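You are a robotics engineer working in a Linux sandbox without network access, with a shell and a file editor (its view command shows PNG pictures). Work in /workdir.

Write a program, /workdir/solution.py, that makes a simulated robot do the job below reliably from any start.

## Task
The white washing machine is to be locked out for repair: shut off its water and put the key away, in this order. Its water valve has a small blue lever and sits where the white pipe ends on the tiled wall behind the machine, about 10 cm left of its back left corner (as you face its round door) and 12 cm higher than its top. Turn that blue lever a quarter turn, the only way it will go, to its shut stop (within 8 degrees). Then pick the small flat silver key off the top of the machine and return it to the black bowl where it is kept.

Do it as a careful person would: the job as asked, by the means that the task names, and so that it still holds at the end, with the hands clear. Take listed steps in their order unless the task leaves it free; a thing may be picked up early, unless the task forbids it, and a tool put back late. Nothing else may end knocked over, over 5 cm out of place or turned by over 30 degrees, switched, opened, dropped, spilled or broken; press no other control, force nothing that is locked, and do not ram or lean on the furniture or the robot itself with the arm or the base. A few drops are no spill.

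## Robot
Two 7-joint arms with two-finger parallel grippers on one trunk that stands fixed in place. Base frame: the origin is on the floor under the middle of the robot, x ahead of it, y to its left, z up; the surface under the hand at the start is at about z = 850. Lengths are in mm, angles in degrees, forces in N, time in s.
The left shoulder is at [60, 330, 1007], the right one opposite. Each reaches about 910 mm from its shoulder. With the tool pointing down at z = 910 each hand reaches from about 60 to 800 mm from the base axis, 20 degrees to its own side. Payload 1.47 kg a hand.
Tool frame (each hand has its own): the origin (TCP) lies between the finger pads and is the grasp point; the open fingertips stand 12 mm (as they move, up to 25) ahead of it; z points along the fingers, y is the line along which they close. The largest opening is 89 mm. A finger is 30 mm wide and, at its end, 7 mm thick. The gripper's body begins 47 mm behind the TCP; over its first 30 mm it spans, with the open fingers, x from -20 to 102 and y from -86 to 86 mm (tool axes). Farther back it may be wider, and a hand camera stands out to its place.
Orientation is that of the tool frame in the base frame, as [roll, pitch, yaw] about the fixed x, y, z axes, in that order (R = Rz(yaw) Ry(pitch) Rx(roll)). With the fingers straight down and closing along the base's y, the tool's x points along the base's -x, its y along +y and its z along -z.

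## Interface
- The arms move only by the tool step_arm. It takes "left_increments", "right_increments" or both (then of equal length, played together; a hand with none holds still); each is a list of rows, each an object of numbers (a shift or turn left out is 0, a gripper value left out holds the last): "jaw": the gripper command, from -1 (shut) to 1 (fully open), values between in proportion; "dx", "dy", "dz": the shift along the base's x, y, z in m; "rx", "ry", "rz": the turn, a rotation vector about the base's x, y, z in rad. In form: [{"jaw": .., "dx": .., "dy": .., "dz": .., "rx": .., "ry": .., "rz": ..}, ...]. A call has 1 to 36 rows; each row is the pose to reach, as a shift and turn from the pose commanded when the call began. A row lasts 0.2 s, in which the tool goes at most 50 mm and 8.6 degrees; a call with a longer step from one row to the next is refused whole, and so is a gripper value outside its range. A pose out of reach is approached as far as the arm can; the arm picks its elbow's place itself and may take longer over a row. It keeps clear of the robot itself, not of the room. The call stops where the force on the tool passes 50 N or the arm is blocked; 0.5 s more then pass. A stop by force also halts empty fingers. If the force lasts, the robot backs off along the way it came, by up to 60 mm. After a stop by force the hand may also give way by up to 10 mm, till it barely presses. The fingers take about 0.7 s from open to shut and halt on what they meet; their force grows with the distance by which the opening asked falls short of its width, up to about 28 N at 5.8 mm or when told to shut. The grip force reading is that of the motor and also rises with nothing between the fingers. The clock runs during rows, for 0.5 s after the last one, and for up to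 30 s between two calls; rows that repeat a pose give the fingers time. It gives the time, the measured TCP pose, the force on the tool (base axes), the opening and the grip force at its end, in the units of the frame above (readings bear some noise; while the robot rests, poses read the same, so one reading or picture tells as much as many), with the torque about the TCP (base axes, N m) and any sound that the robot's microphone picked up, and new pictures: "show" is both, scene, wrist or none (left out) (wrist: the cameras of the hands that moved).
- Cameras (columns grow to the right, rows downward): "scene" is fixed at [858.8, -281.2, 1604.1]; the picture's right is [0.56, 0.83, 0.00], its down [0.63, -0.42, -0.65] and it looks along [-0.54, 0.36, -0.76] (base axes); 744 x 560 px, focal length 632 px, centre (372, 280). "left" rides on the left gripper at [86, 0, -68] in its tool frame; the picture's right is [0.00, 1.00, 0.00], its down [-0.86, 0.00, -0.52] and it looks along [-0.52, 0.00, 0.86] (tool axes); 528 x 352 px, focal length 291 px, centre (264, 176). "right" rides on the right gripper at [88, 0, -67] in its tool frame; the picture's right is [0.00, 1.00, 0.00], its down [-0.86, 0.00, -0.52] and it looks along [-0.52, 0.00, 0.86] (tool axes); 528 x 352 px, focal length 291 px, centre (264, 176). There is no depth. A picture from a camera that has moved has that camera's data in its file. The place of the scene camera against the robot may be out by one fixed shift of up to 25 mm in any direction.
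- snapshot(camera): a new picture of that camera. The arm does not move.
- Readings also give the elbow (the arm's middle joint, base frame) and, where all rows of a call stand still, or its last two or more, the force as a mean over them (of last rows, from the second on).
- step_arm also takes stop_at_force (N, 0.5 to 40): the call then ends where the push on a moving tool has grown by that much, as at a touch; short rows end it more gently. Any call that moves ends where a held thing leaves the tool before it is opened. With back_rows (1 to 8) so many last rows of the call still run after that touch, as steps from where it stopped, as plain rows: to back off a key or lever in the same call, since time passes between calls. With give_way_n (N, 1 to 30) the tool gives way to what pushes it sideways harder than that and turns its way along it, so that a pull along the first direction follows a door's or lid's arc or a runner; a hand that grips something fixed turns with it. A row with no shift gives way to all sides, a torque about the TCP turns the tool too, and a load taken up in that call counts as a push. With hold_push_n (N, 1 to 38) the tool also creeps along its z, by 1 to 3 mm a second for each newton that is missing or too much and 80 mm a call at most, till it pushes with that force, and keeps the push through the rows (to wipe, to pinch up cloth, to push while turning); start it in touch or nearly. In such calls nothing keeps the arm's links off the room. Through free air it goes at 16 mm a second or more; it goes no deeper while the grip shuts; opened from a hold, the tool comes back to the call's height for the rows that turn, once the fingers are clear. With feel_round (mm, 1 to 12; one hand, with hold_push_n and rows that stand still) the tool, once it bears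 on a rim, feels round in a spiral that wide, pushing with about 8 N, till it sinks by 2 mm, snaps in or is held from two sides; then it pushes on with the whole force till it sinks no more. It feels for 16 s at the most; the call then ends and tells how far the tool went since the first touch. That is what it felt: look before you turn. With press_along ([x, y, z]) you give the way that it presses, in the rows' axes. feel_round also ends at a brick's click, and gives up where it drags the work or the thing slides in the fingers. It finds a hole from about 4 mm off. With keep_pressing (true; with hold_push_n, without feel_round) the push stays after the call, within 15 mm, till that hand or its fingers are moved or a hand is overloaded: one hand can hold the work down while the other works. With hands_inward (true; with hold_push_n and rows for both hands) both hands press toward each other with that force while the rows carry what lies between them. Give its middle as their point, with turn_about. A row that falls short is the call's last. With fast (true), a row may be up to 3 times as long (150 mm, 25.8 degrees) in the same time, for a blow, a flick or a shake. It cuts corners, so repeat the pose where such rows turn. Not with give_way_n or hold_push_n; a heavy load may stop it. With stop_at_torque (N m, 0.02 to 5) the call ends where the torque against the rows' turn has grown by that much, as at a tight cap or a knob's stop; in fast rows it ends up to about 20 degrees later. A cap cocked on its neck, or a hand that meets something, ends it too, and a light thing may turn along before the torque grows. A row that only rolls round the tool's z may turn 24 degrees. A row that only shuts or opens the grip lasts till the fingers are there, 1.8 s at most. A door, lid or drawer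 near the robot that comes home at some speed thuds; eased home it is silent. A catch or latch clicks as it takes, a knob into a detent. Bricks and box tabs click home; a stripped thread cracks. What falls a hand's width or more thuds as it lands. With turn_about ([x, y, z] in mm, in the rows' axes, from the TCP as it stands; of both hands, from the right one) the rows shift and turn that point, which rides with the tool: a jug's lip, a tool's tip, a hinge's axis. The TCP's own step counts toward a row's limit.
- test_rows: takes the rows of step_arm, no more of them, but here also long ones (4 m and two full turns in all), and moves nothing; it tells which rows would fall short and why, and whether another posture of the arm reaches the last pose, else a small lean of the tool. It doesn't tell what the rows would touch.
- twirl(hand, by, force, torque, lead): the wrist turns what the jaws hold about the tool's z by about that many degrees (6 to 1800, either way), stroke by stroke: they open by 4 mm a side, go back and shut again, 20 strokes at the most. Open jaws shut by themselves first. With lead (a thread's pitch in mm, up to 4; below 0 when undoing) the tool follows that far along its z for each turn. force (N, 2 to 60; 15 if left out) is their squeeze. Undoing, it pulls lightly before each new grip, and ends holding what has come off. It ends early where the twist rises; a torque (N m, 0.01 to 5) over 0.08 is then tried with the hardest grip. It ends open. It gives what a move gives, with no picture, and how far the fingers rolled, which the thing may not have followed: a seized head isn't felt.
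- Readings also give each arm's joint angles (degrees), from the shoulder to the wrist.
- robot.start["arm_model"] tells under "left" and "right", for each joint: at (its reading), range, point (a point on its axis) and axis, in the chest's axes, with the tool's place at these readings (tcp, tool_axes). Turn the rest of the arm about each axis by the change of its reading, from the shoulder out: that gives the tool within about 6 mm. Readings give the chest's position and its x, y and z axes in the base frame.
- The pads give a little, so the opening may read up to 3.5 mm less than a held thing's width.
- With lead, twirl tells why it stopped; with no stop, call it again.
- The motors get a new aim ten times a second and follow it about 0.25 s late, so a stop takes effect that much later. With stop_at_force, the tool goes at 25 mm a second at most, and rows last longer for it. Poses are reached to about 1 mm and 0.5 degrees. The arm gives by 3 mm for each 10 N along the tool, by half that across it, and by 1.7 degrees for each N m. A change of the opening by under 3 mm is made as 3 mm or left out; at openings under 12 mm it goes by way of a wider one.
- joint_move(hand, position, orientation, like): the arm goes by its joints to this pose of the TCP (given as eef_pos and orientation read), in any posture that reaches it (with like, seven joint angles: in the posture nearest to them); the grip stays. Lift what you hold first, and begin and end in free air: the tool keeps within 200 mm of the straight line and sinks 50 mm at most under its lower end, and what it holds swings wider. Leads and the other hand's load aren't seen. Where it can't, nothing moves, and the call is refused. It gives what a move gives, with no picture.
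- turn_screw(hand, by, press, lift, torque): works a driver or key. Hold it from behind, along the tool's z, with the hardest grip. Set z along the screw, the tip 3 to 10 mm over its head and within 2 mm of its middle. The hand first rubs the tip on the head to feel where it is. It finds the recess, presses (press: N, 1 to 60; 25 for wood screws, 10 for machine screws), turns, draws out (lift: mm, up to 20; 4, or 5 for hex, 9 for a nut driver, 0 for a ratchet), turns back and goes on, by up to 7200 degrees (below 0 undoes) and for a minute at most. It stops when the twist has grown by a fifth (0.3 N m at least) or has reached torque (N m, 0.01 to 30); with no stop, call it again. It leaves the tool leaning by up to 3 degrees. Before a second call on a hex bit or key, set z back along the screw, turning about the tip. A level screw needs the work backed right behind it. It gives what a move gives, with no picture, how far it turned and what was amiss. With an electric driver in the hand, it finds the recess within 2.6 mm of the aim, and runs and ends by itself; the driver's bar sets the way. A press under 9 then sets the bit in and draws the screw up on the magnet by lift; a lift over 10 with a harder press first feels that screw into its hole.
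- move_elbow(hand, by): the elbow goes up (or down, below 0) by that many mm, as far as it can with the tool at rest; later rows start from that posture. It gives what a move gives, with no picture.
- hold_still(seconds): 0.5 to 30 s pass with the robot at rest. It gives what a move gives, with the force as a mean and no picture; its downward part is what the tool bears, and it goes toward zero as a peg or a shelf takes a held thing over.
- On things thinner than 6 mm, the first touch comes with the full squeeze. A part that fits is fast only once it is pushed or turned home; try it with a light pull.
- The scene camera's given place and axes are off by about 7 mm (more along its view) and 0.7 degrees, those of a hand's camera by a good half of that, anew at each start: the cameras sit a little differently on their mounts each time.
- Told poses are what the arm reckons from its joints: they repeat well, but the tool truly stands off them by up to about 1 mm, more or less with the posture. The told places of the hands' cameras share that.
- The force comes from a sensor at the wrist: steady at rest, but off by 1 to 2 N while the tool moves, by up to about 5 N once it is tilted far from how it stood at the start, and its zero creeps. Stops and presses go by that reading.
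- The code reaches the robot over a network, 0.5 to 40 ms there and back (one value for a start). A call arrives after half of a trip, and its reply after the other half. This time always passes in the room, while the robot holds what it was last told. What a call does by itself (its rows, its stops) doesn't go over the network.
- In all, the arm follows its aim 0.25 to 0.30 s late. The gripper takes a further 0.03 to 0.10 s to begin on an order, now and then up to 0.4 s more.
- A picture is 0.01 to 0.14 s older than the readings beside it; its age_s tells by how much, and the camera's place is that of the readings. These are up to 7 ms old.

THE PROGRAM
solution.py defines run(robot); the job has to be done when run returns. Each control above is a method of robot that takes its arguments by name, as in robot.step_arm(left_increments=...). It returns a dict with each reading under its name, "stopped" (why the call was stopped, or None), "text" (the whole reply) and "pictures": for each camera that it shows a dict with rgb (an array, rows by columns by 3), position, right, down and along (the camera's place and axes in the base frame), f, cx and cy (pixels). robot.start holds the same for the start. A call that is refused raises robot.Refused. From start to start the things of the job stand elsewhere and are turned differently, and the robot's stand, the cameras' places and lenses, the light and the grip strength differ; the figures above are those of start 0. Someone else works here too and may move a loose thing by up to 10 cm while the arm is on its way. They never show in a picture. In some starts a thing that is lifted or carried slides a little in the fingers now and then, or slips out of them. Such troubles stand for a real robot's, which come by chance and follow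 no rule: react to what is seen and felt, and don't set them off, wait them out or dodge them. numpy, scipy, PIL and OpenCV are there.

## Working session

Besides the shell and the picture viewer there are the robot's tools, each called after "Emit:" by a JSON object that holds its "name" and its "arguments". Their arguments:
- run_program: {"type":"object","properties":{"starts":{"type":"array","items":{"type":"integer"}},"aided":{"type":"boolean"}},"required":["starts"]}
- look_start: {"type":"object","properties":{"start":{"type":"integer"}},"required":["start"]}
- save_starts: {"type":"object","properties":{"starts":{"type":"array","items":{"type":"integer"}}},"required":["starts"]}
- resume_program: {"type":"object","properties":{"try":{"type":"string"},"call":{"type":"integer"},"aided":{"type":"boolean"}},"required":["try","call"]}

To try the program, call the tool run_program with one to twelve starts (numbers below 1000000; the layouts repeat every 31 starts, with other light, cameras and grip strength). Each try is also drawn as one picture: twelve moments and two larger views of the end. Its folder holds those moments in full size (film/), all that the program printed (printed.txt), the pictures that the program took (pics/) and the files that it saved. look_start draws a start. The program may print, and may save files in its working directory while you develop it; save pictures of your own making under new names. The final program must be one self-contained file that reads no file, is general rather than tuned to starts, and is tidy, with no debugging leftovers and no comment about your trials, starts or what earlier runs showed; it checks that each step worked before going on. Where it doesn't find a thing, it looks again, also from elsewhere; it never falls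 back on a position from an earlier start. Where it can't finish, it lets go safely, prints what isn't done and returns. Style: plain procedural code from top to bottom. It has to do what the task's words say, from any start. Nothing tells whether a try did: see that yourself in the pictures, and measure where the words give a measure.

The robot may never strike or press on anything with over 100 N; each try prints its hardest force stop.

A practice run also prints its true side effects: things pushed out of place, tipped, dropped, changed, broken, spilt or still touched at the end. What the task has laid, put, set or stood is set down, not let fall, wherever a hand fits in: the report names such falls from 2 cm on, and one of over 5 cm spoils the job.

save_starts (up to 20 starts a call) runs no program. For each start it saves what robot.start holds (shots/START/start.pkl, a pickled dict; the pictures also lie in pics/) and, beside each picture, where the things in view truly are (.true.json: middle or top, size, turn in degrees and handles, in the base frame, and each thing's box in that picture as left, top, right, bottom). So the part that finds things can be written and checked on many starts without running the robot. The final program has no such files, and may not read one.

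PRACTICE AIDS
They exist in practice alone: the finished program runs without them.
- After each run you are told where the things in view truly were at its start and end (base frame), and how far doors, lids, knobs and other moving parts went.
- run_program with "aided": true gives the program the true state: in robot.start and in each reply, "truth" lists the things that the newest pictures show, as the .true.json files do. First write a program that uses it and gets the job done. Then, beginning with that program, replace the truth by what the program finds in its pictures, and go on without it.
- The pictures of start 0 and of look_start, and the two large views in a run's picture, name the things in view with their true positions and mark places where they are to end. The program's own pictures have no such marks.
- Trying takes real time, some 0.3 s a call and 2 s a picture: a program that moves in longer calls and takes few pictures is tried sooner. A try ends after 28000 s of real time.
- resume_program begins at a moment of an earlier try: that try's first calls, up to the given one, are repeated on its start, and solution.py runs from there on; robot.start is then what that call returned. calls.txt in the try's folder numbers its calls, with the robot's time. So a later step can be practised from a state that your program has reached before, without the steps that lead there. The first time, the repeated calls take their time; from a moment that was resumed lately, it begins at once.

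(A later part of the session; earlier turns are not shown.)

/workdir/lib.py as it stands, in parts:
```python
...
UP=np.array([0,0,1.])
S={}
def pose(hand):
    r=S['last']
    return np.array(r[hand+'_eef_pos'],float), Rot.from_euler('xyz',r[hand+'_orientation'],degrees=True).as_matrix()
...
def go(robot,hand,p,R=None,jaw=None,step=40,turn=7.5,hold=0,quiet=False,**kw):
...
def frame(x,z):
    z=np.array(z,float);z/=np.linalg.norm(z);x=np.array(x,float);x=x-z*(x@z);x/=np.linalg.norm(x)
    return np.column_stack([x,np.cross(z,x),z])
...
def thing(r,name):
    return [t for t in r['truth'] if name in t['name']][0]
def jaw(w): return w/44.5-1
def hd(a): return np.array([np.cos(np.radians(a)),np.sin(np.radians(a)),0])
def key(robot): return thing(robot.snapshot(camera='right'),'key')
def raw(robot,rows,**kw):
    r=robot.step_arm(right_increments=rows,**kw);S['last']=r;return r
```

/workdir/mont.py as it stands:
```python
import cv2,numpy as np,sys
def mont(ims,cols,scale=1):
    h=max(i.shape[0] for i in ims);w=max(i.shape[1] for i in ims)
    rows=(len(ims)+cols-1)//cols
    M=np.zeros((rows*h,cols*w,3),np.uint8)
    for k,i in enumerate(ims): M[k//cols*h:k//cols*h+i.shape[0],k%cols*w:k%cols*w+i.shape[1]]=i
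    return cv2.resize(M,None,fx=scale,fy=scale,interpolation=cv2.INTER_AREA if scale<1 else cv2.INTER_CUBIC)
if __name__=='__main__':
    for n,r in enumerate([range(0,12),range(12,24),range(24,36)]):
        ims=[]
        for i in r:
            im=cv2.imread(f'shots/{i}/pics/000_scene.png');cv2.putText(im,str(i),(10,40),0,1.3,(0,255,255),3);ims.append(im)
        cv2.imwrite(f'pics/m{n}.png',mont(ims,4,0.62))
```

View /workdir/pics/z.png

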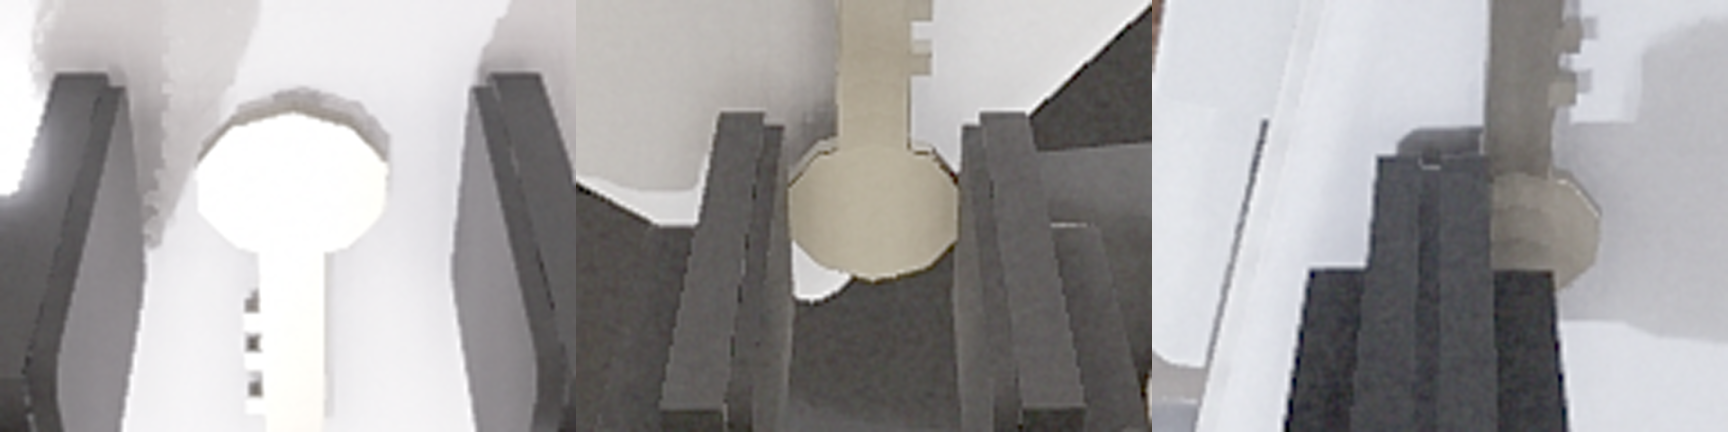

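Emit:
{"name": "run_program", "arguments": {"starts": [0,12,15], "aided": true}}

```text
start 0: the program crashed; ended at 201 s after 135 calls; force stops 0; side effects: none; picture: runs/007_start0/film.png
truly, at the start (base frame, mm): washer water lever middle [542.0, 229.0, 970.0], turned to 90.0 degrees (shut 0.0, open 90.0); door key middle [356.0, -141.0, 851.0], turned -95.0 degrees; black bowl middle [612.0, -25.0, 878.0], turned -45.0 degrees
truly, at the end (base frame, mm): 
truly, parts that move: washer water lever turns from 0 (shut) to 90 (open) degrees: 90 at the start, 90 to 90 on the way, 90 at the end; washing machine program dial turns from 0 (shut) to 315 (open) degrees: 0 at the start, 0 to 0 on the way, 0 at the end
al 13 pr 3 w 0 pi 0: z 875.5 875.2 F 6.5 5.8 w 8.0 8.0 0.0 ff 27.7 dz -34.0 tilt 90 
al 13 pr 5 w 0 pi 0: z 875.2 875.2 F 11.3 10.1 w 8.0 8.0 0.0 ff 27.8 dz -39.4 tilt 0 LOST 4
al 13 pr 3 w 6.5 pi 0: z 875.2 875.0 F 6.4 5.9 w 8.0 8.0 6.7 ff 20.1 dz -41.4 tilt 0 LOST 8
al 13 pr 5 w 6.5 pi 0: z 875.5 875.0 F 11.2 11.5 w 8.0 8.0 6.1 ff 21.1 dz -39.3 tilt 0 LOST 6
al -17.5 pr 5 w 19.5 pi 0: z 874.9 875.4 F 10.8 10.9 w 20.8 20.8 19.5 ff 17.8 dz -39.0 tilt 0 LOST 12
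al -17.5 pr 5 w 0 pi 0: z 875.0 875.6 F 9.8 10.2 w 20.8 20.8 0.0 ff 26.7 dz -38.6 tilt 0 LOST 3
   stop: stopped in row 5 (right hand): the held thing left the tool; the commanded pose is now the
al 13 pr 4 w 0 pi 8: z 877.2 876.9 F 8.9 8.2 w 8.0 0.0 0.0 ff 27.5 dz -42.0 tilt 0 LOST 0
al 13 pr 3 w 0 pi 0: z 875.3 875.2 F 6.8 6.1 w 8.0 8.0 0.0 ff 27.6 dz -41.0 tilt 180 LOST 8
al 13 pr 5 w 0 pi 0: z 875.4 874.9 F 10.5 9.8 w 8.0 8.0 0.0 ff 27.8 dz -38.6 tilt 180 LOST 10
al 13 pr 3 w 6.5 pi 0: z 875.4 875.4 F 6.6 6.1 w 8.0 7.7 5.8 ff 19.4 dz -41.7 tilt 180 LOST 2
Traceback (most recent call last):
  File "solution.py", line 85, in run
    K=trial(robot,K,along,press,width,op,pi)
  File "solution.py", line 77, in trial
    return key(robot)
  File "solution.py", line 45, in key
    def key(robot): return thing(robot.snapshot(camera='right'),'key')
                           ~~~~~^^^^^^^^^^^^^^^^^^^^^^^^^^^^^^^^^^^^^^
  File "solution.py", line 42, in thing
    return [t for t in r['truth'] if name in t['name']][0]
           ~~~~~~~~~~~~~~~~~~~~~~~~~~~~~~~~~~~~~~~~~~~~^^^
IndexError: list index out of range

start 12: the program ran to its end; ended at 314 s after 190 calls; force stops 0; side effects: none; picture: runs/007_start12/film.png
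truly, at the start (base frame, mm): washer water lever middle [542.0, 229.0, 970.0], turned to 90.0 degrees (shut 0.0, open 90.0); door key middle [375.0, -146.0, 851.0], turned -74.0 degrees; black bowl middle [612.0, -25.0, 878.0], turned -45.0 degrees; washing machine soap drawer middle [363.0, -216.0, 770.0], slid to 0.0 (shut 0.0, open 200.0)
truly, at the end (base frame, mm): washer water lever middle [542.0, 229.0, 970.0], turned to 90.0 degrees (shut 0.0, open 90.0); door key middle [339.0, -127.0, 851.0], turned -93.0 degrees; black bowl middle [612.0, -25.0, 878.0], turned -45.0 degrees; round wooden board middle [624.0, -350.0, 858.0], turned -15.0 degrees
truly, parts that move: washer water lever turns from 0 (shut) to 90 (open) degrees: 90 at the start, 90 to 90 on the way, 90 at the end; washing machine soap drawer slides from 0 (shut) to 200 (open) mm: 0 at the start, 0 to 0 on the way, 0 at the end; washing machine program dial turns from 0 (shut) to 315 (open) degrees: 0 at the start, 0 to 0 on the way, 0 at the end
al 13 pr 3 w 0 pi 0: z 875.5 875.3 F 6.4 7.0 w 8.0 8.0 8.0 ff 8.9 dz -24.5 tilt 0 
al 13 pr 5 w 0 pi 0: z 875.6 875.6 F 10.6 10.1 w 8.0 8.0 0.0 ff 27.7 dz -39.4 tilt 0 LOST 12
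al 13 pr 3 w 6.5 pi 0: z 875.5 875.3 F 6.0 8.0 w 8.0 8.0 5.9 ff 21.2 dz -41.4 tilt 0 LOST 9
al 13 pr 5 w 6.5 pi 0: z 875.6 875.4 F 10.5 11.2 w 8.0 8.0 5.9 ff 20.7 dz -39.2 tilt 0 LOST 4
   stop: stopped in row 5 (right hand): the held thing left the tool; the commanded pose is now the
al -17.5 pr 5 w 19.5 pi 0: z 875.2 875.7 F 10.5 12.5 w 20.6 18.9 18.9 ff 26.8 dz -39.3 tilt 0 LOST 0
al -17.5 pr 5 w 0 pi 0: z 875.3 875.5 F 9.9 11.3 w 20.6 20.6 0.0 ff 28.8 dz -39.4 tilt 0 LOST 7
al 13 pr 4 w 0 pi 8: z 877.5 877.3 F 8.3 7.0 w 8.0 8.0 8.0 ff 28.4 dz -26.8 tilt 3 
   stop: stopped in row 5 (right hand): the held thing left the tool; the commanded pose is now the
al 13 pr 3 w 0 pi 0: z 875.7 875.5 F 6.3 5.7 w 8.0 0.0 0.0 ff 27.7 dz -41.5 tilt 0 LOST 0
   stop: stopped in row 5 (right hand): the held thing left the tool; the commanded pose is now the
al 13 pr 5 w 0 pi 0: z 875.7 875.5 F 11.3 11.3 w 8.0 0.0 0.0 ff 27.8 dz -39.6 tilt 0 LOST 0
al 13 pr 3 w 6.5 pi 0: z 875.7 875.6 F 5.2 7.2 w 8.0 8.0 6.6 ff 21.4 dz -40.8 tilt 0 LOST 2
al 13 pr 5 w 6.5 pi 0: z 875.6 875.6 F 11.4 11.2 w 8.0 8.0 5.9 ff 20.6 dz -39.6 tilt 0 LOST 10
   stop: stopped in row 5 (right hand): the held thing left the tool; the commanded pose is now the
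al -17.5 pr 5 w 19.5 pi 0: z 875.2 875.7 F 11.1 13.0 w 20.6 18.9 18.9 ff 15.8 dz -39.2 tilt 0 LOST 0
al -17.5 pr 5 w 0 pi 0: z 875.1 875.9 F 9.7 11.5 w 20.6 20.6 0.0 ff 26.8 dz -39.3 tilt 0 LOST 1
al 13 pr 4 w 0 pi 8: z 877.6 877.3 F 7.7 7.9 w 8.0 8.0 8.0 ff 24.8 dz -27.9 tilt 6

start 15: the program ran to its end; ended at 483 s after 209 calls; force stops 0; side effects: none; picture: runs/007_start15/film.png
truly, at the start (base frame, mm): washer water lever middle [542.0, 229.0, 970.0], turned to 90.0 degrees (shut 0.0, open 90.0); door key middle [454.0, -138.0, 851.0], turned 116.0 degrees; black bowl middle [612.0, -25.0, 878.0], turned -45.0 degrees; washing machine soap drawer middle [363.0, -216.0, 770.0], slid to 0.0 (shut 0.0, open 200.0)
truly, at the end (base frame, mm): washer water lever middle [542.0, 229.0, 970.0], turned to 90.0 degrees (shut 0.0, open 90.0); door key middle [478.0, -115.0, 851.0], turned 129.0 degrees; black bowl middle [612.0, -25.0, 878.0], turned -45.0 degrees; washing machine soap drawer middle [363.0, -216.0, 770.0], slid to 0.0 (shut 0.0, open 200.0); round wooden board middle [624.0, -350.0, 858.0], turned -15.0 degrees; pink rag middle [837.0, -181.0, 871.0], its own corners [[817.0, -103.0, 854.0], [831.0, -231.0, 853.0], [955.0, -222.0, 853.0], [741.0, -194.0, 854.0]], 31% lying open
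truly, parts that move: washer water lever turns from 0 (shut) to 90 (open) degrees: 90 at the start, 90 to 90 on the way, 90 at the end; washing machine soap drawer slides from 0 (shut) to 200 (open) mm: 0 at the start, 0 to 0 on the way, 0 at the end; washing machine program dial turns from 0 (shut) to 315 (open) degrees: 0 at the start, 0 to 0 on the way, 0 at the end
   stop: stopped in row 4 (right hand): the held thing left the tool; the commanded pose is now the
al 13 pr 3 w 0 pi 0: z 875.2 876.6 F 5.1 9.2 w 0.0 0.0 0.0 ff 21.9 dz -33.5 tilt 0 LOST 0
al 13 pr 5 w 0 pi 0: z 875.0 875.1 F 9.9 10.2 w 8.0 8.0 8.0 ff 28.5 dz -23.9 tilt 0 
al 13 pr 3 w 6.5 pi 0: z 875.1 875.0 F 5.4 6.5 w 8.0 8.0 8.0 ff 20.6 dz -23.4 tilt 0 
al 13 pr 5 w 6.5 pi 0: z 875.3 875.0 F 8.4 10.9 w 8.0 8.0 8.0 ff 23.6 dz -23.6 tilt 0 
al -17.5 pr 5 w 19.5 pi 0: z 874.7 875.2 F 9.0 9.0 w 21.1 21.1 21.1 ff 17.7 dz -24.3 tilt 0 
al -17.5 pr 5 w 0 pi 0: z 874.6 875.3 F 9.3 10.7 w 20.9 20.9 20.9 ff 28.6 dz -24.1 tilt 0 
al 13 pr 4 w 0 pi 8: z 876.8 876.8 F 8.1 7.6 w 8.0 8.0 8.0 ff 27.9 dz -25.6 tilt 1 
al 13 pr 3 w 0 pi 0: z 875.1 875.1 F 6.3 5.7 w 8.0 8.0 8.0 ff 27.9 dz -23.5 tilt 0 
al 13 pr 5 w 0 pi 0: z 875.2 875.0 F 9.2 10.5 w 8.0 8.0 0.0 ff 28.5 dz -39.2 tilt 0 LOST 12
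al 13 pr 3 w 6.5 pi 0: z 875.0 874.7 F 5.0 6.6 w 8.0 8.0 8.0 ff 20.8 dz -23.6 tilt 0 
al 13 pr 5 w 6.5 pi 0: z 875.2 875.2 F 9.8 10.2 w 8.0 8.0 8.0 ff 21.5 dz -24.1 tilt 0 
al -17.5 pr 5 w 19.5 pi 0: z 874.5 875.3 F 8.6 10.5 w 21.1 21.1 21.1 ff 18.2 dz -24.1 tilt 0 
al -17.5 pr 5 w 0 pi 0: z 874.4 875.1 F 8.7 9.8 w 20.9 20.9 20.9 ff 28.0 dz -24.5 tilt 0 
al 13 pr 4 w 0 pi 8: z 877.0 876.7 F 8.0 7.7 w 8.0 8.0 8.0 ff 28.3 dz -25.8 tilt 1
```

```bash
cd /workdir; cat lib.py > solution.py; cat >> solution.py <<'E'
def g(robot,*a,**k):
    r=go(robot,'right',*a,quiet=True,**k)
    if r['stopped'] and 'as was asked' not in r['stopped']: print('   stop:',r['stopped'][:60])
    return r
def trial(robot,K,n,along,press,width,opening,flip,move):
    c=np.array(K['centre']);c[2]=851
    a=(K['yaw']+10)%180-10
    if flip: a-=180
    R=frame(hd(a),-UP)
    h=c+hd(K['yaw'])*along-UP-R[:,2]*25
    g(robot,h+UP*60,R,jaw=jaw(opening),hold=2)
    g(robot,h+UP*5,R)
    g(robot,h-UP*8,R,step=1,stop_at_force=2.5)
    raw(robot,[{'dz':-press/1000}]*2)
    r=raw(robot,[{'jaw':jaw(width) if width else -1}]*2)
    ims=[robot.snapshot(camera='right')['pictures']['right']['rgb']]
    p,_=pose('right')
    r=g(robot,p+UP*14,step=4);t0=r['t'];log=[]
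    for k in range(9):
        ims.append(robot.snapshot(camera='right')['pictures']['right']['rgb']);log.append((r['right_gripper_width'],r['right_finger_force']))
        if r['right_gripper_width']<7: break
        if move: r=raw(robot,[{'dx':.015*np.sin(k*np.pi/3)} for k in range(1,7)])
        else: r=robot.hold_still(seconds=1.7);S['last']=r
    pickle.dump(ims,open(f'h{n}.pkl','wb'))
    print(n,'flip',flip,'move',move,'ori',r['right_orientation'][:2],' '.join(f'{a}/{b:.0f}' for a,b in log))
    g(robot,p+UP*6);g(robot,p-UP*3,step=1,stop_at_force=2.5)
    raw(robot,[{'jaw':jaw(opening)}]*2)
    g(robot,p+UP*80)
    return thing(robot.snapshot(camera='scene'),'key')
def run(robot):
    S['last']=robot.start
    go(robot,'left',[280,300,1150],quiet=True)
    K=thing(robot.start,'key')
    g(robot,np.array(K['centre'])+UP*100)
    K=thing(robot.snapshot(camera='scene'),'key')
    for n,(flip,move) in enumerate([(0,0),(0,0),(0,1),(0,1),(1,0),(1,1)]):
        K=trial(robot,K,n,13,4,0,26,flip,move)
E
```

```text
(no output)
```

Emit:
{"name": "run_program", "arguments": {"starts": [0,15], "aided": true}}

```text
start 0: the program ran to its end; ended at 148 s after 134 calls; force stops 0; side effects: none; picture: runs/008_start0/film.png
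truly, at the start (base frame, mm): washer water lever middle [542.0, 229.0, 970.0], turned to 90.0 degrees (shut 0.0, open 90.0); door key middle [356.0, -141.0, 851.0], turned -95.0 degrees; black bowl middle [612.0, -25.0, 878.0], turned -45.0 degrees
truly, at the end (base frame, mm): washer water lever middle [542.0, 229.0, 970.0], turned to 90.0 degrees (shut 0.0, open 90.0); door key middle [358.0, -141.0, 851.0], turned -110.0 degrees; black bowl middle [612.0, -25.0, 878.0], turned -45.0 degrees; round wooden board middle [625.0, -350.0, 858.0], turned -15.0 degrees
truly, parts that move: washer water lever turns from 0 (shut) to 90 (open) degrees: 90 at the start, 90 to 90 on the way, 90 at the end; washing machine program dial turns from 0 (shut) to 315 (open) degrees: 0 at the start, 0 to 0 on the way, 0 at the end
0 flip 0 move 0 ori [179.9, 0.0] 6.7/0
   stop: stopped in row 1 (right hand): the held thing left the tool;
1 flip 0 move 0 ori [180.0, 0.0] 8.0/28 8.0/28 8.0/28 8.0/28 8.0/28 8.0/27 8.0/28 0.0/23
   stop: stopped in row 1 (right hand): the held thing left the tool;
2 flip 0 move 1 ori [179.9, 0.0] 8.0/28 8.0/28 8.0/28 0.0/22
3 flip 0 move 1 ori [180.0, -0.1] 8.0/28 8.0/28 0.0/23
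   stop: stopped in row 1 (right hand): the held thing left the tool;
4 flip 1 move 0 ori [-180.0, 0.0] 8.0/9 8.0/9 8.0/8 8.0/8 8.0/8 8.0/9 8.0/8 8.0/9 8.0/9
5 flip 1 move 1 ori [-179.9, 0.1] 8.0/28 8.0/28 8.0/28 8.0/28 8.0/28 8.0/28 0.0/23

start 15: the program ran to its end; ended at 154 s after 141 calls; force stops 0; side effects: none; picture: runs/008_start15/film.png
truly, at the start (base frame, mm): washer water lever middle [542.0, 229.0, 970.0], turned to 90.0 degrees (shut 0.0, open 90.0); door key middle [454.0, -138.0, 851.0], turned 116.0 degrees; black bowl middle [612.0, -25.0, 878.0], turned -45.0 degrees; washing machine soap drawer middle [363.0, -216.0, 770.0], slid to 0.0 (shut 0.0, open 200.0)
truly, at the end (base frame, mm): washer water lever middle [542.0, 229.0, 970.0], turned to 90.0 degrees (shut 0.0, open 90.0); door key middle [466.0, -138.0, 851.0], turned 96.0 degrees; black bowl middle [612.0, -25.0, 878.0], turned -45.0 degrees; round wooden board middle [624.0, -350.0, 858.0], turned -15.0 degrees; pink rag middle [837.0, -181.0, 871.0], its own corners [[817.0, -103.0, 854.0], [831.0, -231.0, 853.0], [955.0, -222.0, 853.0], [741.0, -194.0, 854.0]], 31% lying open
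truly, parts that move: washer water lever turns from 0 (shut) to 90 (open) degrees: 90 at the start, 90 to 90 on the way, 90 at the end; washing machine soap drawer slides from 0 (shut) to 200 (open) mm: 0 at the start, 0 to 0 on the way, 0 at the end; washing machine program dial turns from 0 (shut) to 315 (open) degrees: 0 at the start, 0 to 0 on the way, 0 at the end
0 flip 0 move 0 ori [179.9, 0.0] 8.0/28 8.0/28 8.0/28 8.0/28 8.0/28 8.0/28 8.0/27 8.0/28 0.0/20
   stop: stopped in row 1 (right hand): the held thing left the tool;
   stop: stopped in row 4 (right hand): the held thing left the tool;
1 flip 0 move 0 ori [180.0, 0.0] 0.0/20
2 flip 0 move 1 ori [-179.9, 0.0] 8.0/28 8.0/28 8.0/28 8.0/28 8.0/28 8.0/28 8.0/28 8.0/28 8.0/28
3 flip 0 move 1 ori [-180.0, 0.0] 8.0/28 8.0/28 8.0/28 8.0/28 8.0/28 8.0/28 8.0/28 8.0/28 8.0/28
   stop: stopped in row 2 (right hand): the arm was blocked (forearm 
4 flip 1 move 0 ori [178.0, -1.9] 0.0/22
   stop: stopped in row 5 (right hand): the arm was blocked (forearm 
5 flip 1 move 1 ori [177.4, -2.3] 0.0/23
```

```bash
cd /workdir; python3 - <<'E'
import pickle,cv2,numpy as np
from mont import mont
rows=[]
for s,n in ((0,1),(0,2),(0,4),(0,5),(15,0),(15,2)):
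    ims=pickle.load(open(f'/workdir/runs/008_start{s}/h{n}.pkl','rb'))
    r=[cv2.resize(((i[150:290,234:294,::-1]/255.)**.6*255).astype('uint8'),None,fx=3,fy=2,interpolation=cv2.INTER_CUBIC) for i in ims]
    r+= [r[0]*0]*(10-len(r)); rows+=r
cv2.imwrite('/workdir/pics/z.png',mont(rows,10,.9))
E
grep -n . runs/008_start15/calls.txt | tail -45 | head -20
```

```text
97:97 96.8 s snapshot
98:98 98.5 s step_arm
99:99 98.5 s snapshot
100:100 99.8 s step_arm
101:101 100.6 s step_arm
102:102 102.9 s step_arm
103:103 104.3 s step_arm
104:104 105.4 s step_arm
105:105 105.4 s snapshot
106:106 111.5 s step_arm
107:107 112.3 s step_arm
108:108 114.7 s step_arm
109:109 116.6 s step_arm
110:110 118.6 s step_arm
111:111 120.5 s step_arm
112:112 122.3 s step_arm
113:113 123.8 s step_arm
114:114 125.4 s step_arm
115:115 126.9 s step_arm
116:116 127.8 s step_arm
```

View /workdir/pics/z.png

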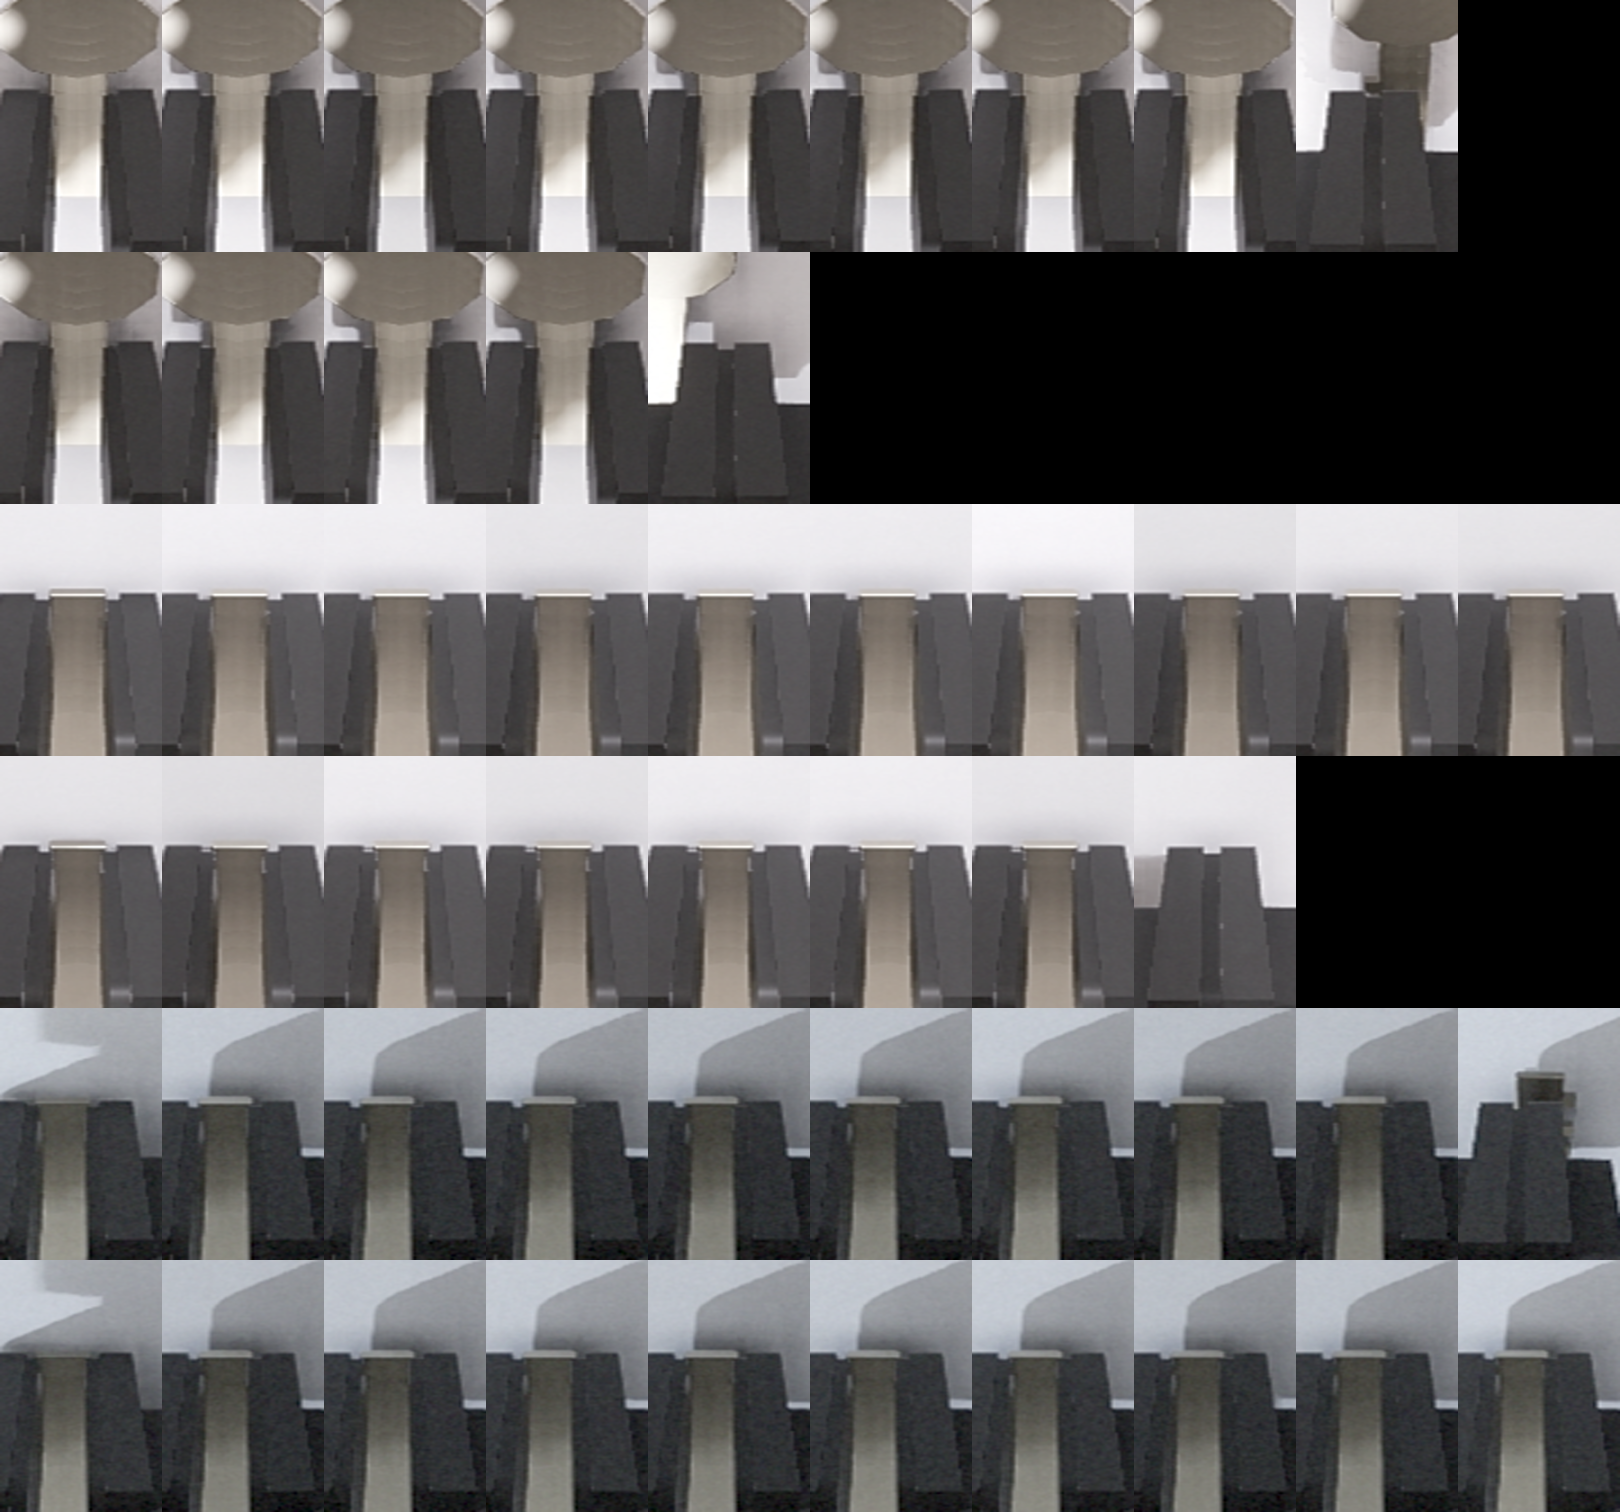

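View /workdir/runs/008_start15/film.png

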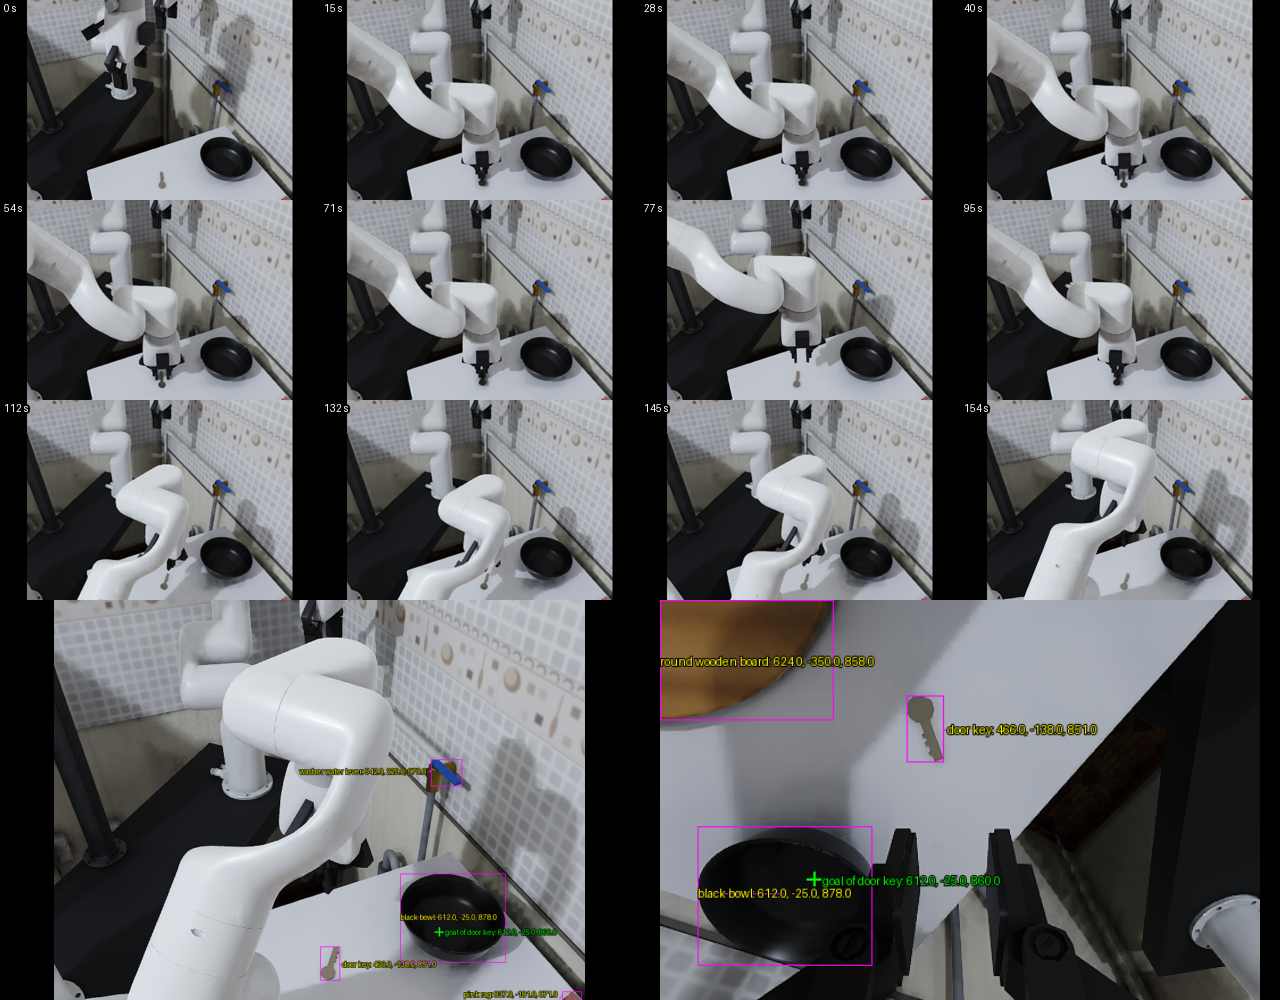

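```bash
cd /workdir; cat >> lib.py <<'E'
def g(robot,*a,**k):
    r=go(robot,'right',*a,quiet=True,**k)
    if r['stopped'] and 'as was asked' not in r['stopped']: print('   stop:',r['stopped'][:70])
    return r
def wrapyaw(a): return (a+140)%360-140
def gyaw(robot,p,a,**k):
    p0,R=pose('right');a0=wrapyaw(np.degrees(np.arctan2(R[1,0],R[0,0])))
    if abs(a-a0)>120: g(robot,(p0+p)/2,frame(hd((a+a0)/2),-UP))
    return g(robot,p,frame(hd(a),-UP),**k)
E
cat lib.py > solution.py; cat >> solution.py <<'E'
def trial(robot,K,n,phi,sink,along=12):
    c=np.array(K['centre']);c[2]=851
    a=wrapyaw(K['yaw'])
    if a>185 or a<-110: a=wrapyaw(a+180)
    R=frame(hd(a),-UP);b=hd(K['yaw'])
    h=c+b*along-UP-R[:,2]*25
    gyaw(robot,h+UP*60,a,jaw=jaw(26),hold=2)
    g(robot,h+UP*5,R)
    g(robot,h-UP*8,R,step=1,stop_at_force=2.5)
    raw(robot,[{'dz':-5/1000}]*2)
    r=raw(robot,[{'jaw':-1}]*2);w0=r['right_gripper_width'];p,_=pose('right')
    ax=np.cross(b,UP);corner=-b*15-UP*25;rows=[]
    N=int(phi/2.5)
    for k in range(1,N+1):
        v=ax*np.radians(phi)*k/N;d=(corner-Rot.from_rotvec(v).apply(corner)-UP*sink*min(1,3*k/N))/1000
        rows.append(dict(dx=d[0],dy=d[1],dz=d[2],rx=v[0],ry=v[1],rz=v[2]))
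    r=raw(robot,rows);F=r['right_force'];w1=r['right_gripper_width']
    p1,R1=pose('right');hc=(p1+R1@R.T@corner)[2]-(p[2]-25)
    r2=robot.snapshot(camera='right');ims=[r2['pictures']['right']['rgb']];K1=thing(r2,'key')
    g(robot,p1+UP*12,step=5)
    r=g(robot,p+UP*14,R);t0=r['t']
    for _ in range(3):
        if r['right_gripper_width']<5 or r['stopped']: break
        r=raw(robot,[{'dx':.015*np.sin(k*np.pi/3),'dy':.015*np.sin(k*np.pi/6)} for k in range(1,37)])
    r2=robot.snapshot(camera='right');ims.append(r2['pictures']['right']['rgb']);K2=thing(r2,'key')
    pickle.dump(ims,open(f'h{n}.pkl','wb'))
    print(f'{n} a {a:.0f} phi {phi} sink {sink} w {w0} {w1} {r["right_gripper_width"]} ff {r["right_finger_force"]} F {F} corner {hc:.1f} tilt {K1["tilt"]} {K2["tilt"]} dz {K2["centre"][2]-pose("right")[0][2]:.1f}',f'LOST {r["t"]-t0:.0f}' if K2['centre'][2]<853 else '')
    g(robot,p+UP*6);g(robot,p-UP*3,step=1,stop_at_force=2.5)
    raw(robot,[{'jaw':jaw(26)}]*2)
    g(robot,p+UP*80)
    return key(robot)
def run(robot):
    S['last']=robot.start
    go(robot,'left',[280,300,1150],quiet=True)
    K=thing(robot.start,'key')
    g(robot,np.array(K['centre'])+UP*100)
    K=thing(robot.snapshot(camera='scene'),'key')
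    for n,(phi,sink) in enumerate([(15,0),(15,3),(25,0),(25,3)]*2):
        K=trial(robot,K,n,phi,sink)
E
```

```text
(no output)
```

Emit:
{"name": "run_program", "arguments": {"starts": [0,12], "aided": true}}

```text
start 0: the program ran to its end; ended at 144 s after 125 calls; force stops 2, the hardest at 50 N; side effects: none; picture: runs/009_start0/film.png
truly, at the start (base frame, mm): washer water lever middle [542.0, 229.0, 970.0], turned to 90.0 degrees (shut 0.0, open 90.0); door key middle [356.0, -141.0, 851.0], turned -95.0 degrees; black bowl middle [612.0, -25.0, 878.0], turned -45.0 degrees
truly, at the end (base frame, mm): washer water lever middle [542.0, 229.0, 970.0], turned to 90.0 degrees (shut 0.0, open 90.0); door key middle [387.0, -154.0, 851.0], turned -90.0 degrees; black bowl middle [612.0, -25.0, 878.0], turned -45.0 degrees; round wooden board middle [625.0, -350.0, 858.0], turned -15.0 degrees
truly, parts that move: washer water lever turns from 0 (shut) to 90 (open) degrees: 90 at the start, 90 to 90 on the way, 90 at the end; washing machine program dial turns from 0 (shut) to 315 (open) degrees: 0 at the start, 0 to 0 on the way, 0 at the end
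   stop: stopped in row 3 (right hand): the held thing left the tool; the comma
0 a -95 phi 15 sink 0 w 8.0 0.0 0.0 ff 22.6 F [-1.4, 0.7, 4.5] corner 1.5 tilt 0 0 dz -37.8 LOST 0
   stop: stopped in row 3 (right hand): the held thing left the tool; the comma
1 a -94 phi 15 sink 3 w 8.0 0.0 0.0 ff 19.7 F [-0.8, -0.1, 3.5] corner 2.0 tilt 0 0 dz -38.0 LOST 0
   stop: stopped in row 3 (right hand): the held thing left the tool; the comma
2 a -94 phi 25 sink 0 w 8.0 0.0 0.0 ff 22.7 F [-2.3, -3.0, 18.2] corner 1.0 tilt 0 0 dz -38.6 LOST 0
   stop: stopped in row 3 (right hand): the held thing left the tool; the comma
3 a -93 phi 25 sink 3 w 8.0 0.0 0.0 ff 20.1 F [-0.9, -3.7, 22.5] corner 1.3 tilt 0 0 dz -37.6 LOST 0
4 a -94 phi 15 sink 0 w 8.0 8.0 0.0 ff 22.4 F [-2.1, -3.1, 13.9] corner -0.1 tilt 8 0 dz -37.9 LOST 5
   stop: stopped in row 3 (right hand): the held thing left the tool; the comma
5 a -91 phi 15 sink 3 w 8.0 0.0 0.0 ff 23.2 F [-2.4, -4.2, 21.8] corner 1.1 tilt 0 0 dz -38.6 LOST 0
   stop: stopped in row 3 (right hand): the held thing left the tool; the comma
6 a -90 phi 25 sink 0 w 8.0 0.0 0.0 ff 22.6 F [0.3, -3.2, 14.7] corner 1.2 tilt 0 0 dz -37.9 LOST 0
   stop: stopped in row 3 (right hand): the held thing left the tool; the comma
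7 a -91 phi 25 sink 3 w 8.0 0.0 0.0 ff 21.1 F [-2.4, -5.8, 25.3] corner 1.0 tilt 0 0 dz -38.5 LOST 0

start 12: the program ran to its end; ended at 134 s after 124 calls; force stops 4, the hardest at 50 N; side effects: none; picture: runs/009_start12/film.png
truly, at the start (base frame, mm): washer water lever middle [542.0, 229.0, 970.0], turned to 90.0 degrees (shut 0.0, open 90.0); door key middle [375.0, -146.0, 851.0], turned -74.0 degrees; black bowl middle [612.0, -25.0, 878.0], turned -45.0 degrees; washing machine soap drawer middle [363.0, -216.0, 770.0], slid to 0.0 (shut 0.0, open 200.0)
truly, at the end (base frame, mm): washer water lever middle [542.0, 229.0, 970.0], turned to 90.0 degrees (shut 0.0, open 90.0); door key middle [400.0, -136.0, 851.0], turned -72.0 degrees; black bowl middle [612.0, -25.0, 878.0], turned -45.0 degrees; round wooden board middle [624.0, -350.0, 858.0], turned -15.0 degrees; pink rag middle [837.0, -181.0, 871.0], its own corners [[817.0, -103.0, 854.0], [831.0, -231.0, 853.0], [955.0, -222.0, 853.0], [741.0, -194.0, 854.0]], 31% lying open
truly, parts that move: washer water lever turns from 0 (shut) to 90 (open) degrees: 90 at the start, 90 to 90 on the way, 90 at the end; washing machine soap drawer slides from 0 (shut) to 200 (open) mm: 0 at the start, 0 to 0 on the way, 0 at the end; washing machine program dial turns from 0 (shut) to 315 (open) degrees: 0 at the start, 0 to 0 on the way, 0 at the end
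   stop: stopped in row 3 (right hand): the held thing left the tool; the comma
0 a -74 phi 15 sink 0 w 8.0 0.0 0.0 ff 20.9 F [0.6, -0.6, 3.6] corner 1.6 tilt 0 0 dz -39.0 LOST 0
   stop: stopped in row 3 (right hand): the held thing left the tool; the comma
1 a -74 phi 15 sink 3 w 8.0 0.0 0.0 ff 22.3 F [0.1, -0.4, 1.0] corner 1.6 tilt 0 0 dz -38.6 LOST 0
   stop: stopped in row 3 (right hand): the held thing left the tool; the comma
2 a -75 phi 25 sink 0 w 8.0 0.0 0.0 ff 22.5 F [-0.1, -2.8, 15.4] corner 0.9 tilt 0 0 dz -39.0 LOST 0
   stop: stopped in row 3 (right hand): the held thing left the tool; the comma
3 a -74 phi 25 sink 3 w 0.0 0.0 0.0 ff 22.0 F [-2.0, -4.3, 22.9] corner -0.2 tilt 0 0 dz -40.3 LOST 0
4 a -75 phi 15 sink 0 w 8.0 0.0 0.0 ff 19.8 F [0.3, 0.1, 0.4] corner 2.0 tilt 0 0 dz -39.1 LOST 0
   stop: stopped in row 3 (right hand): the held thing left the tool; the comma
5 a -73 phi 15 sink 3 w 8.0 0.0 0.0 ff 23.0 F [-3.3, -4.5, 21.5] corner 1.0 tilt 0 0 dz -38.5 LOST 0
   stop: stopped in row 3 (right hand): the held thing left the tool; the comma
6 a -73 phi 25 sink 0 w 8.0 0.0 0.0 ff 22.6 F [0.7, -2.6, 13.1] corner 1.4 tilt 0 0 dz -38.4 LOST 0
   stop: stopped in row 3 (right hand): the held thing left the tool; the comma
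7 a -73 phi 25 sink 3 w 8.0 0.0 0.0 ff 22.7 F [-1.5, 1.0, 3.5] corner 1.5 tilt 0 0 dz -38.2 LOST 0
```

```bash
cd /workdir; cat lib.py > solution.py; cat >> solution.py <<'E'
def trial(robot,K,along,op,ws):
    c=np.array(K['centre']);c[2]=851
    a=wrapyaw(K['yaw'])
    if a>185 or a<-110: a=wrapyaw(a+180)
    R=frame(hd(a),-UP);b=hd(K['yaw'])
    h=c+b*along-UP-R[:,2]*25
    gyaw(robot,h+UP*60,a,jaw=jaw(op),hold=2)
    free=[]
    for w in ws[1:5]:
        r=raw(robot,[{'jaw':jaw(w)}]*2);free.append(f"{w}>{r['right_gripper_width']}/{r['right_finger_force']}")
        raw(robot,[{'jaw':jaw(op)}]*2)
    print('free',' '.join(free))
    g(robot,h+UP*5,R)
    g(robot,h-UP*8,R,step=1,stop_at_force=2.5)
    raw(robot,[{'dz':-4/1000}]*2)
    out=[]
    for w in ws:
        r=raw(robot,[{'jaw':jaw(w)}]*2);s=f"{w}>{r['right_gripper_width']}/{r['right_finger_force']}"
        r=robot.hold_still(seconds=1);s+=f",{r['right_finger_force']}"
        out.append(s)
        raw(robot,[{'jaw':jaw(w+5)}]*2)
    print(' '.join(out))
    raw(robot,[{'jaw':jaw(op)}]*2)
    g(robot,h+UP*80)
    return key(robot)
def run(robot):
    S['last']=robot.start
    go(robot,'left',[280,300,1150],quiet=True)
    K=thing(robot.start,'key')
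    g(robot,np.array(K['centre'])+UP*100)
    K=thing(robot.snapshot(camera='scene'),'key')
    K=trial(robot,K,-17.5,32,[22,21.5,21,20.7,20.4,20.1,19.8,19.5,21,20.7,20.4,20.1,20.4,20.4,20.4])
    K=trial(robot,K,13,22,[11,10,9,8.5,8.2,7.9,7.6,7.3,7,8.2,7.9,7.6,7.6,7.6,7.6])
E
```

```text
(no output)
```

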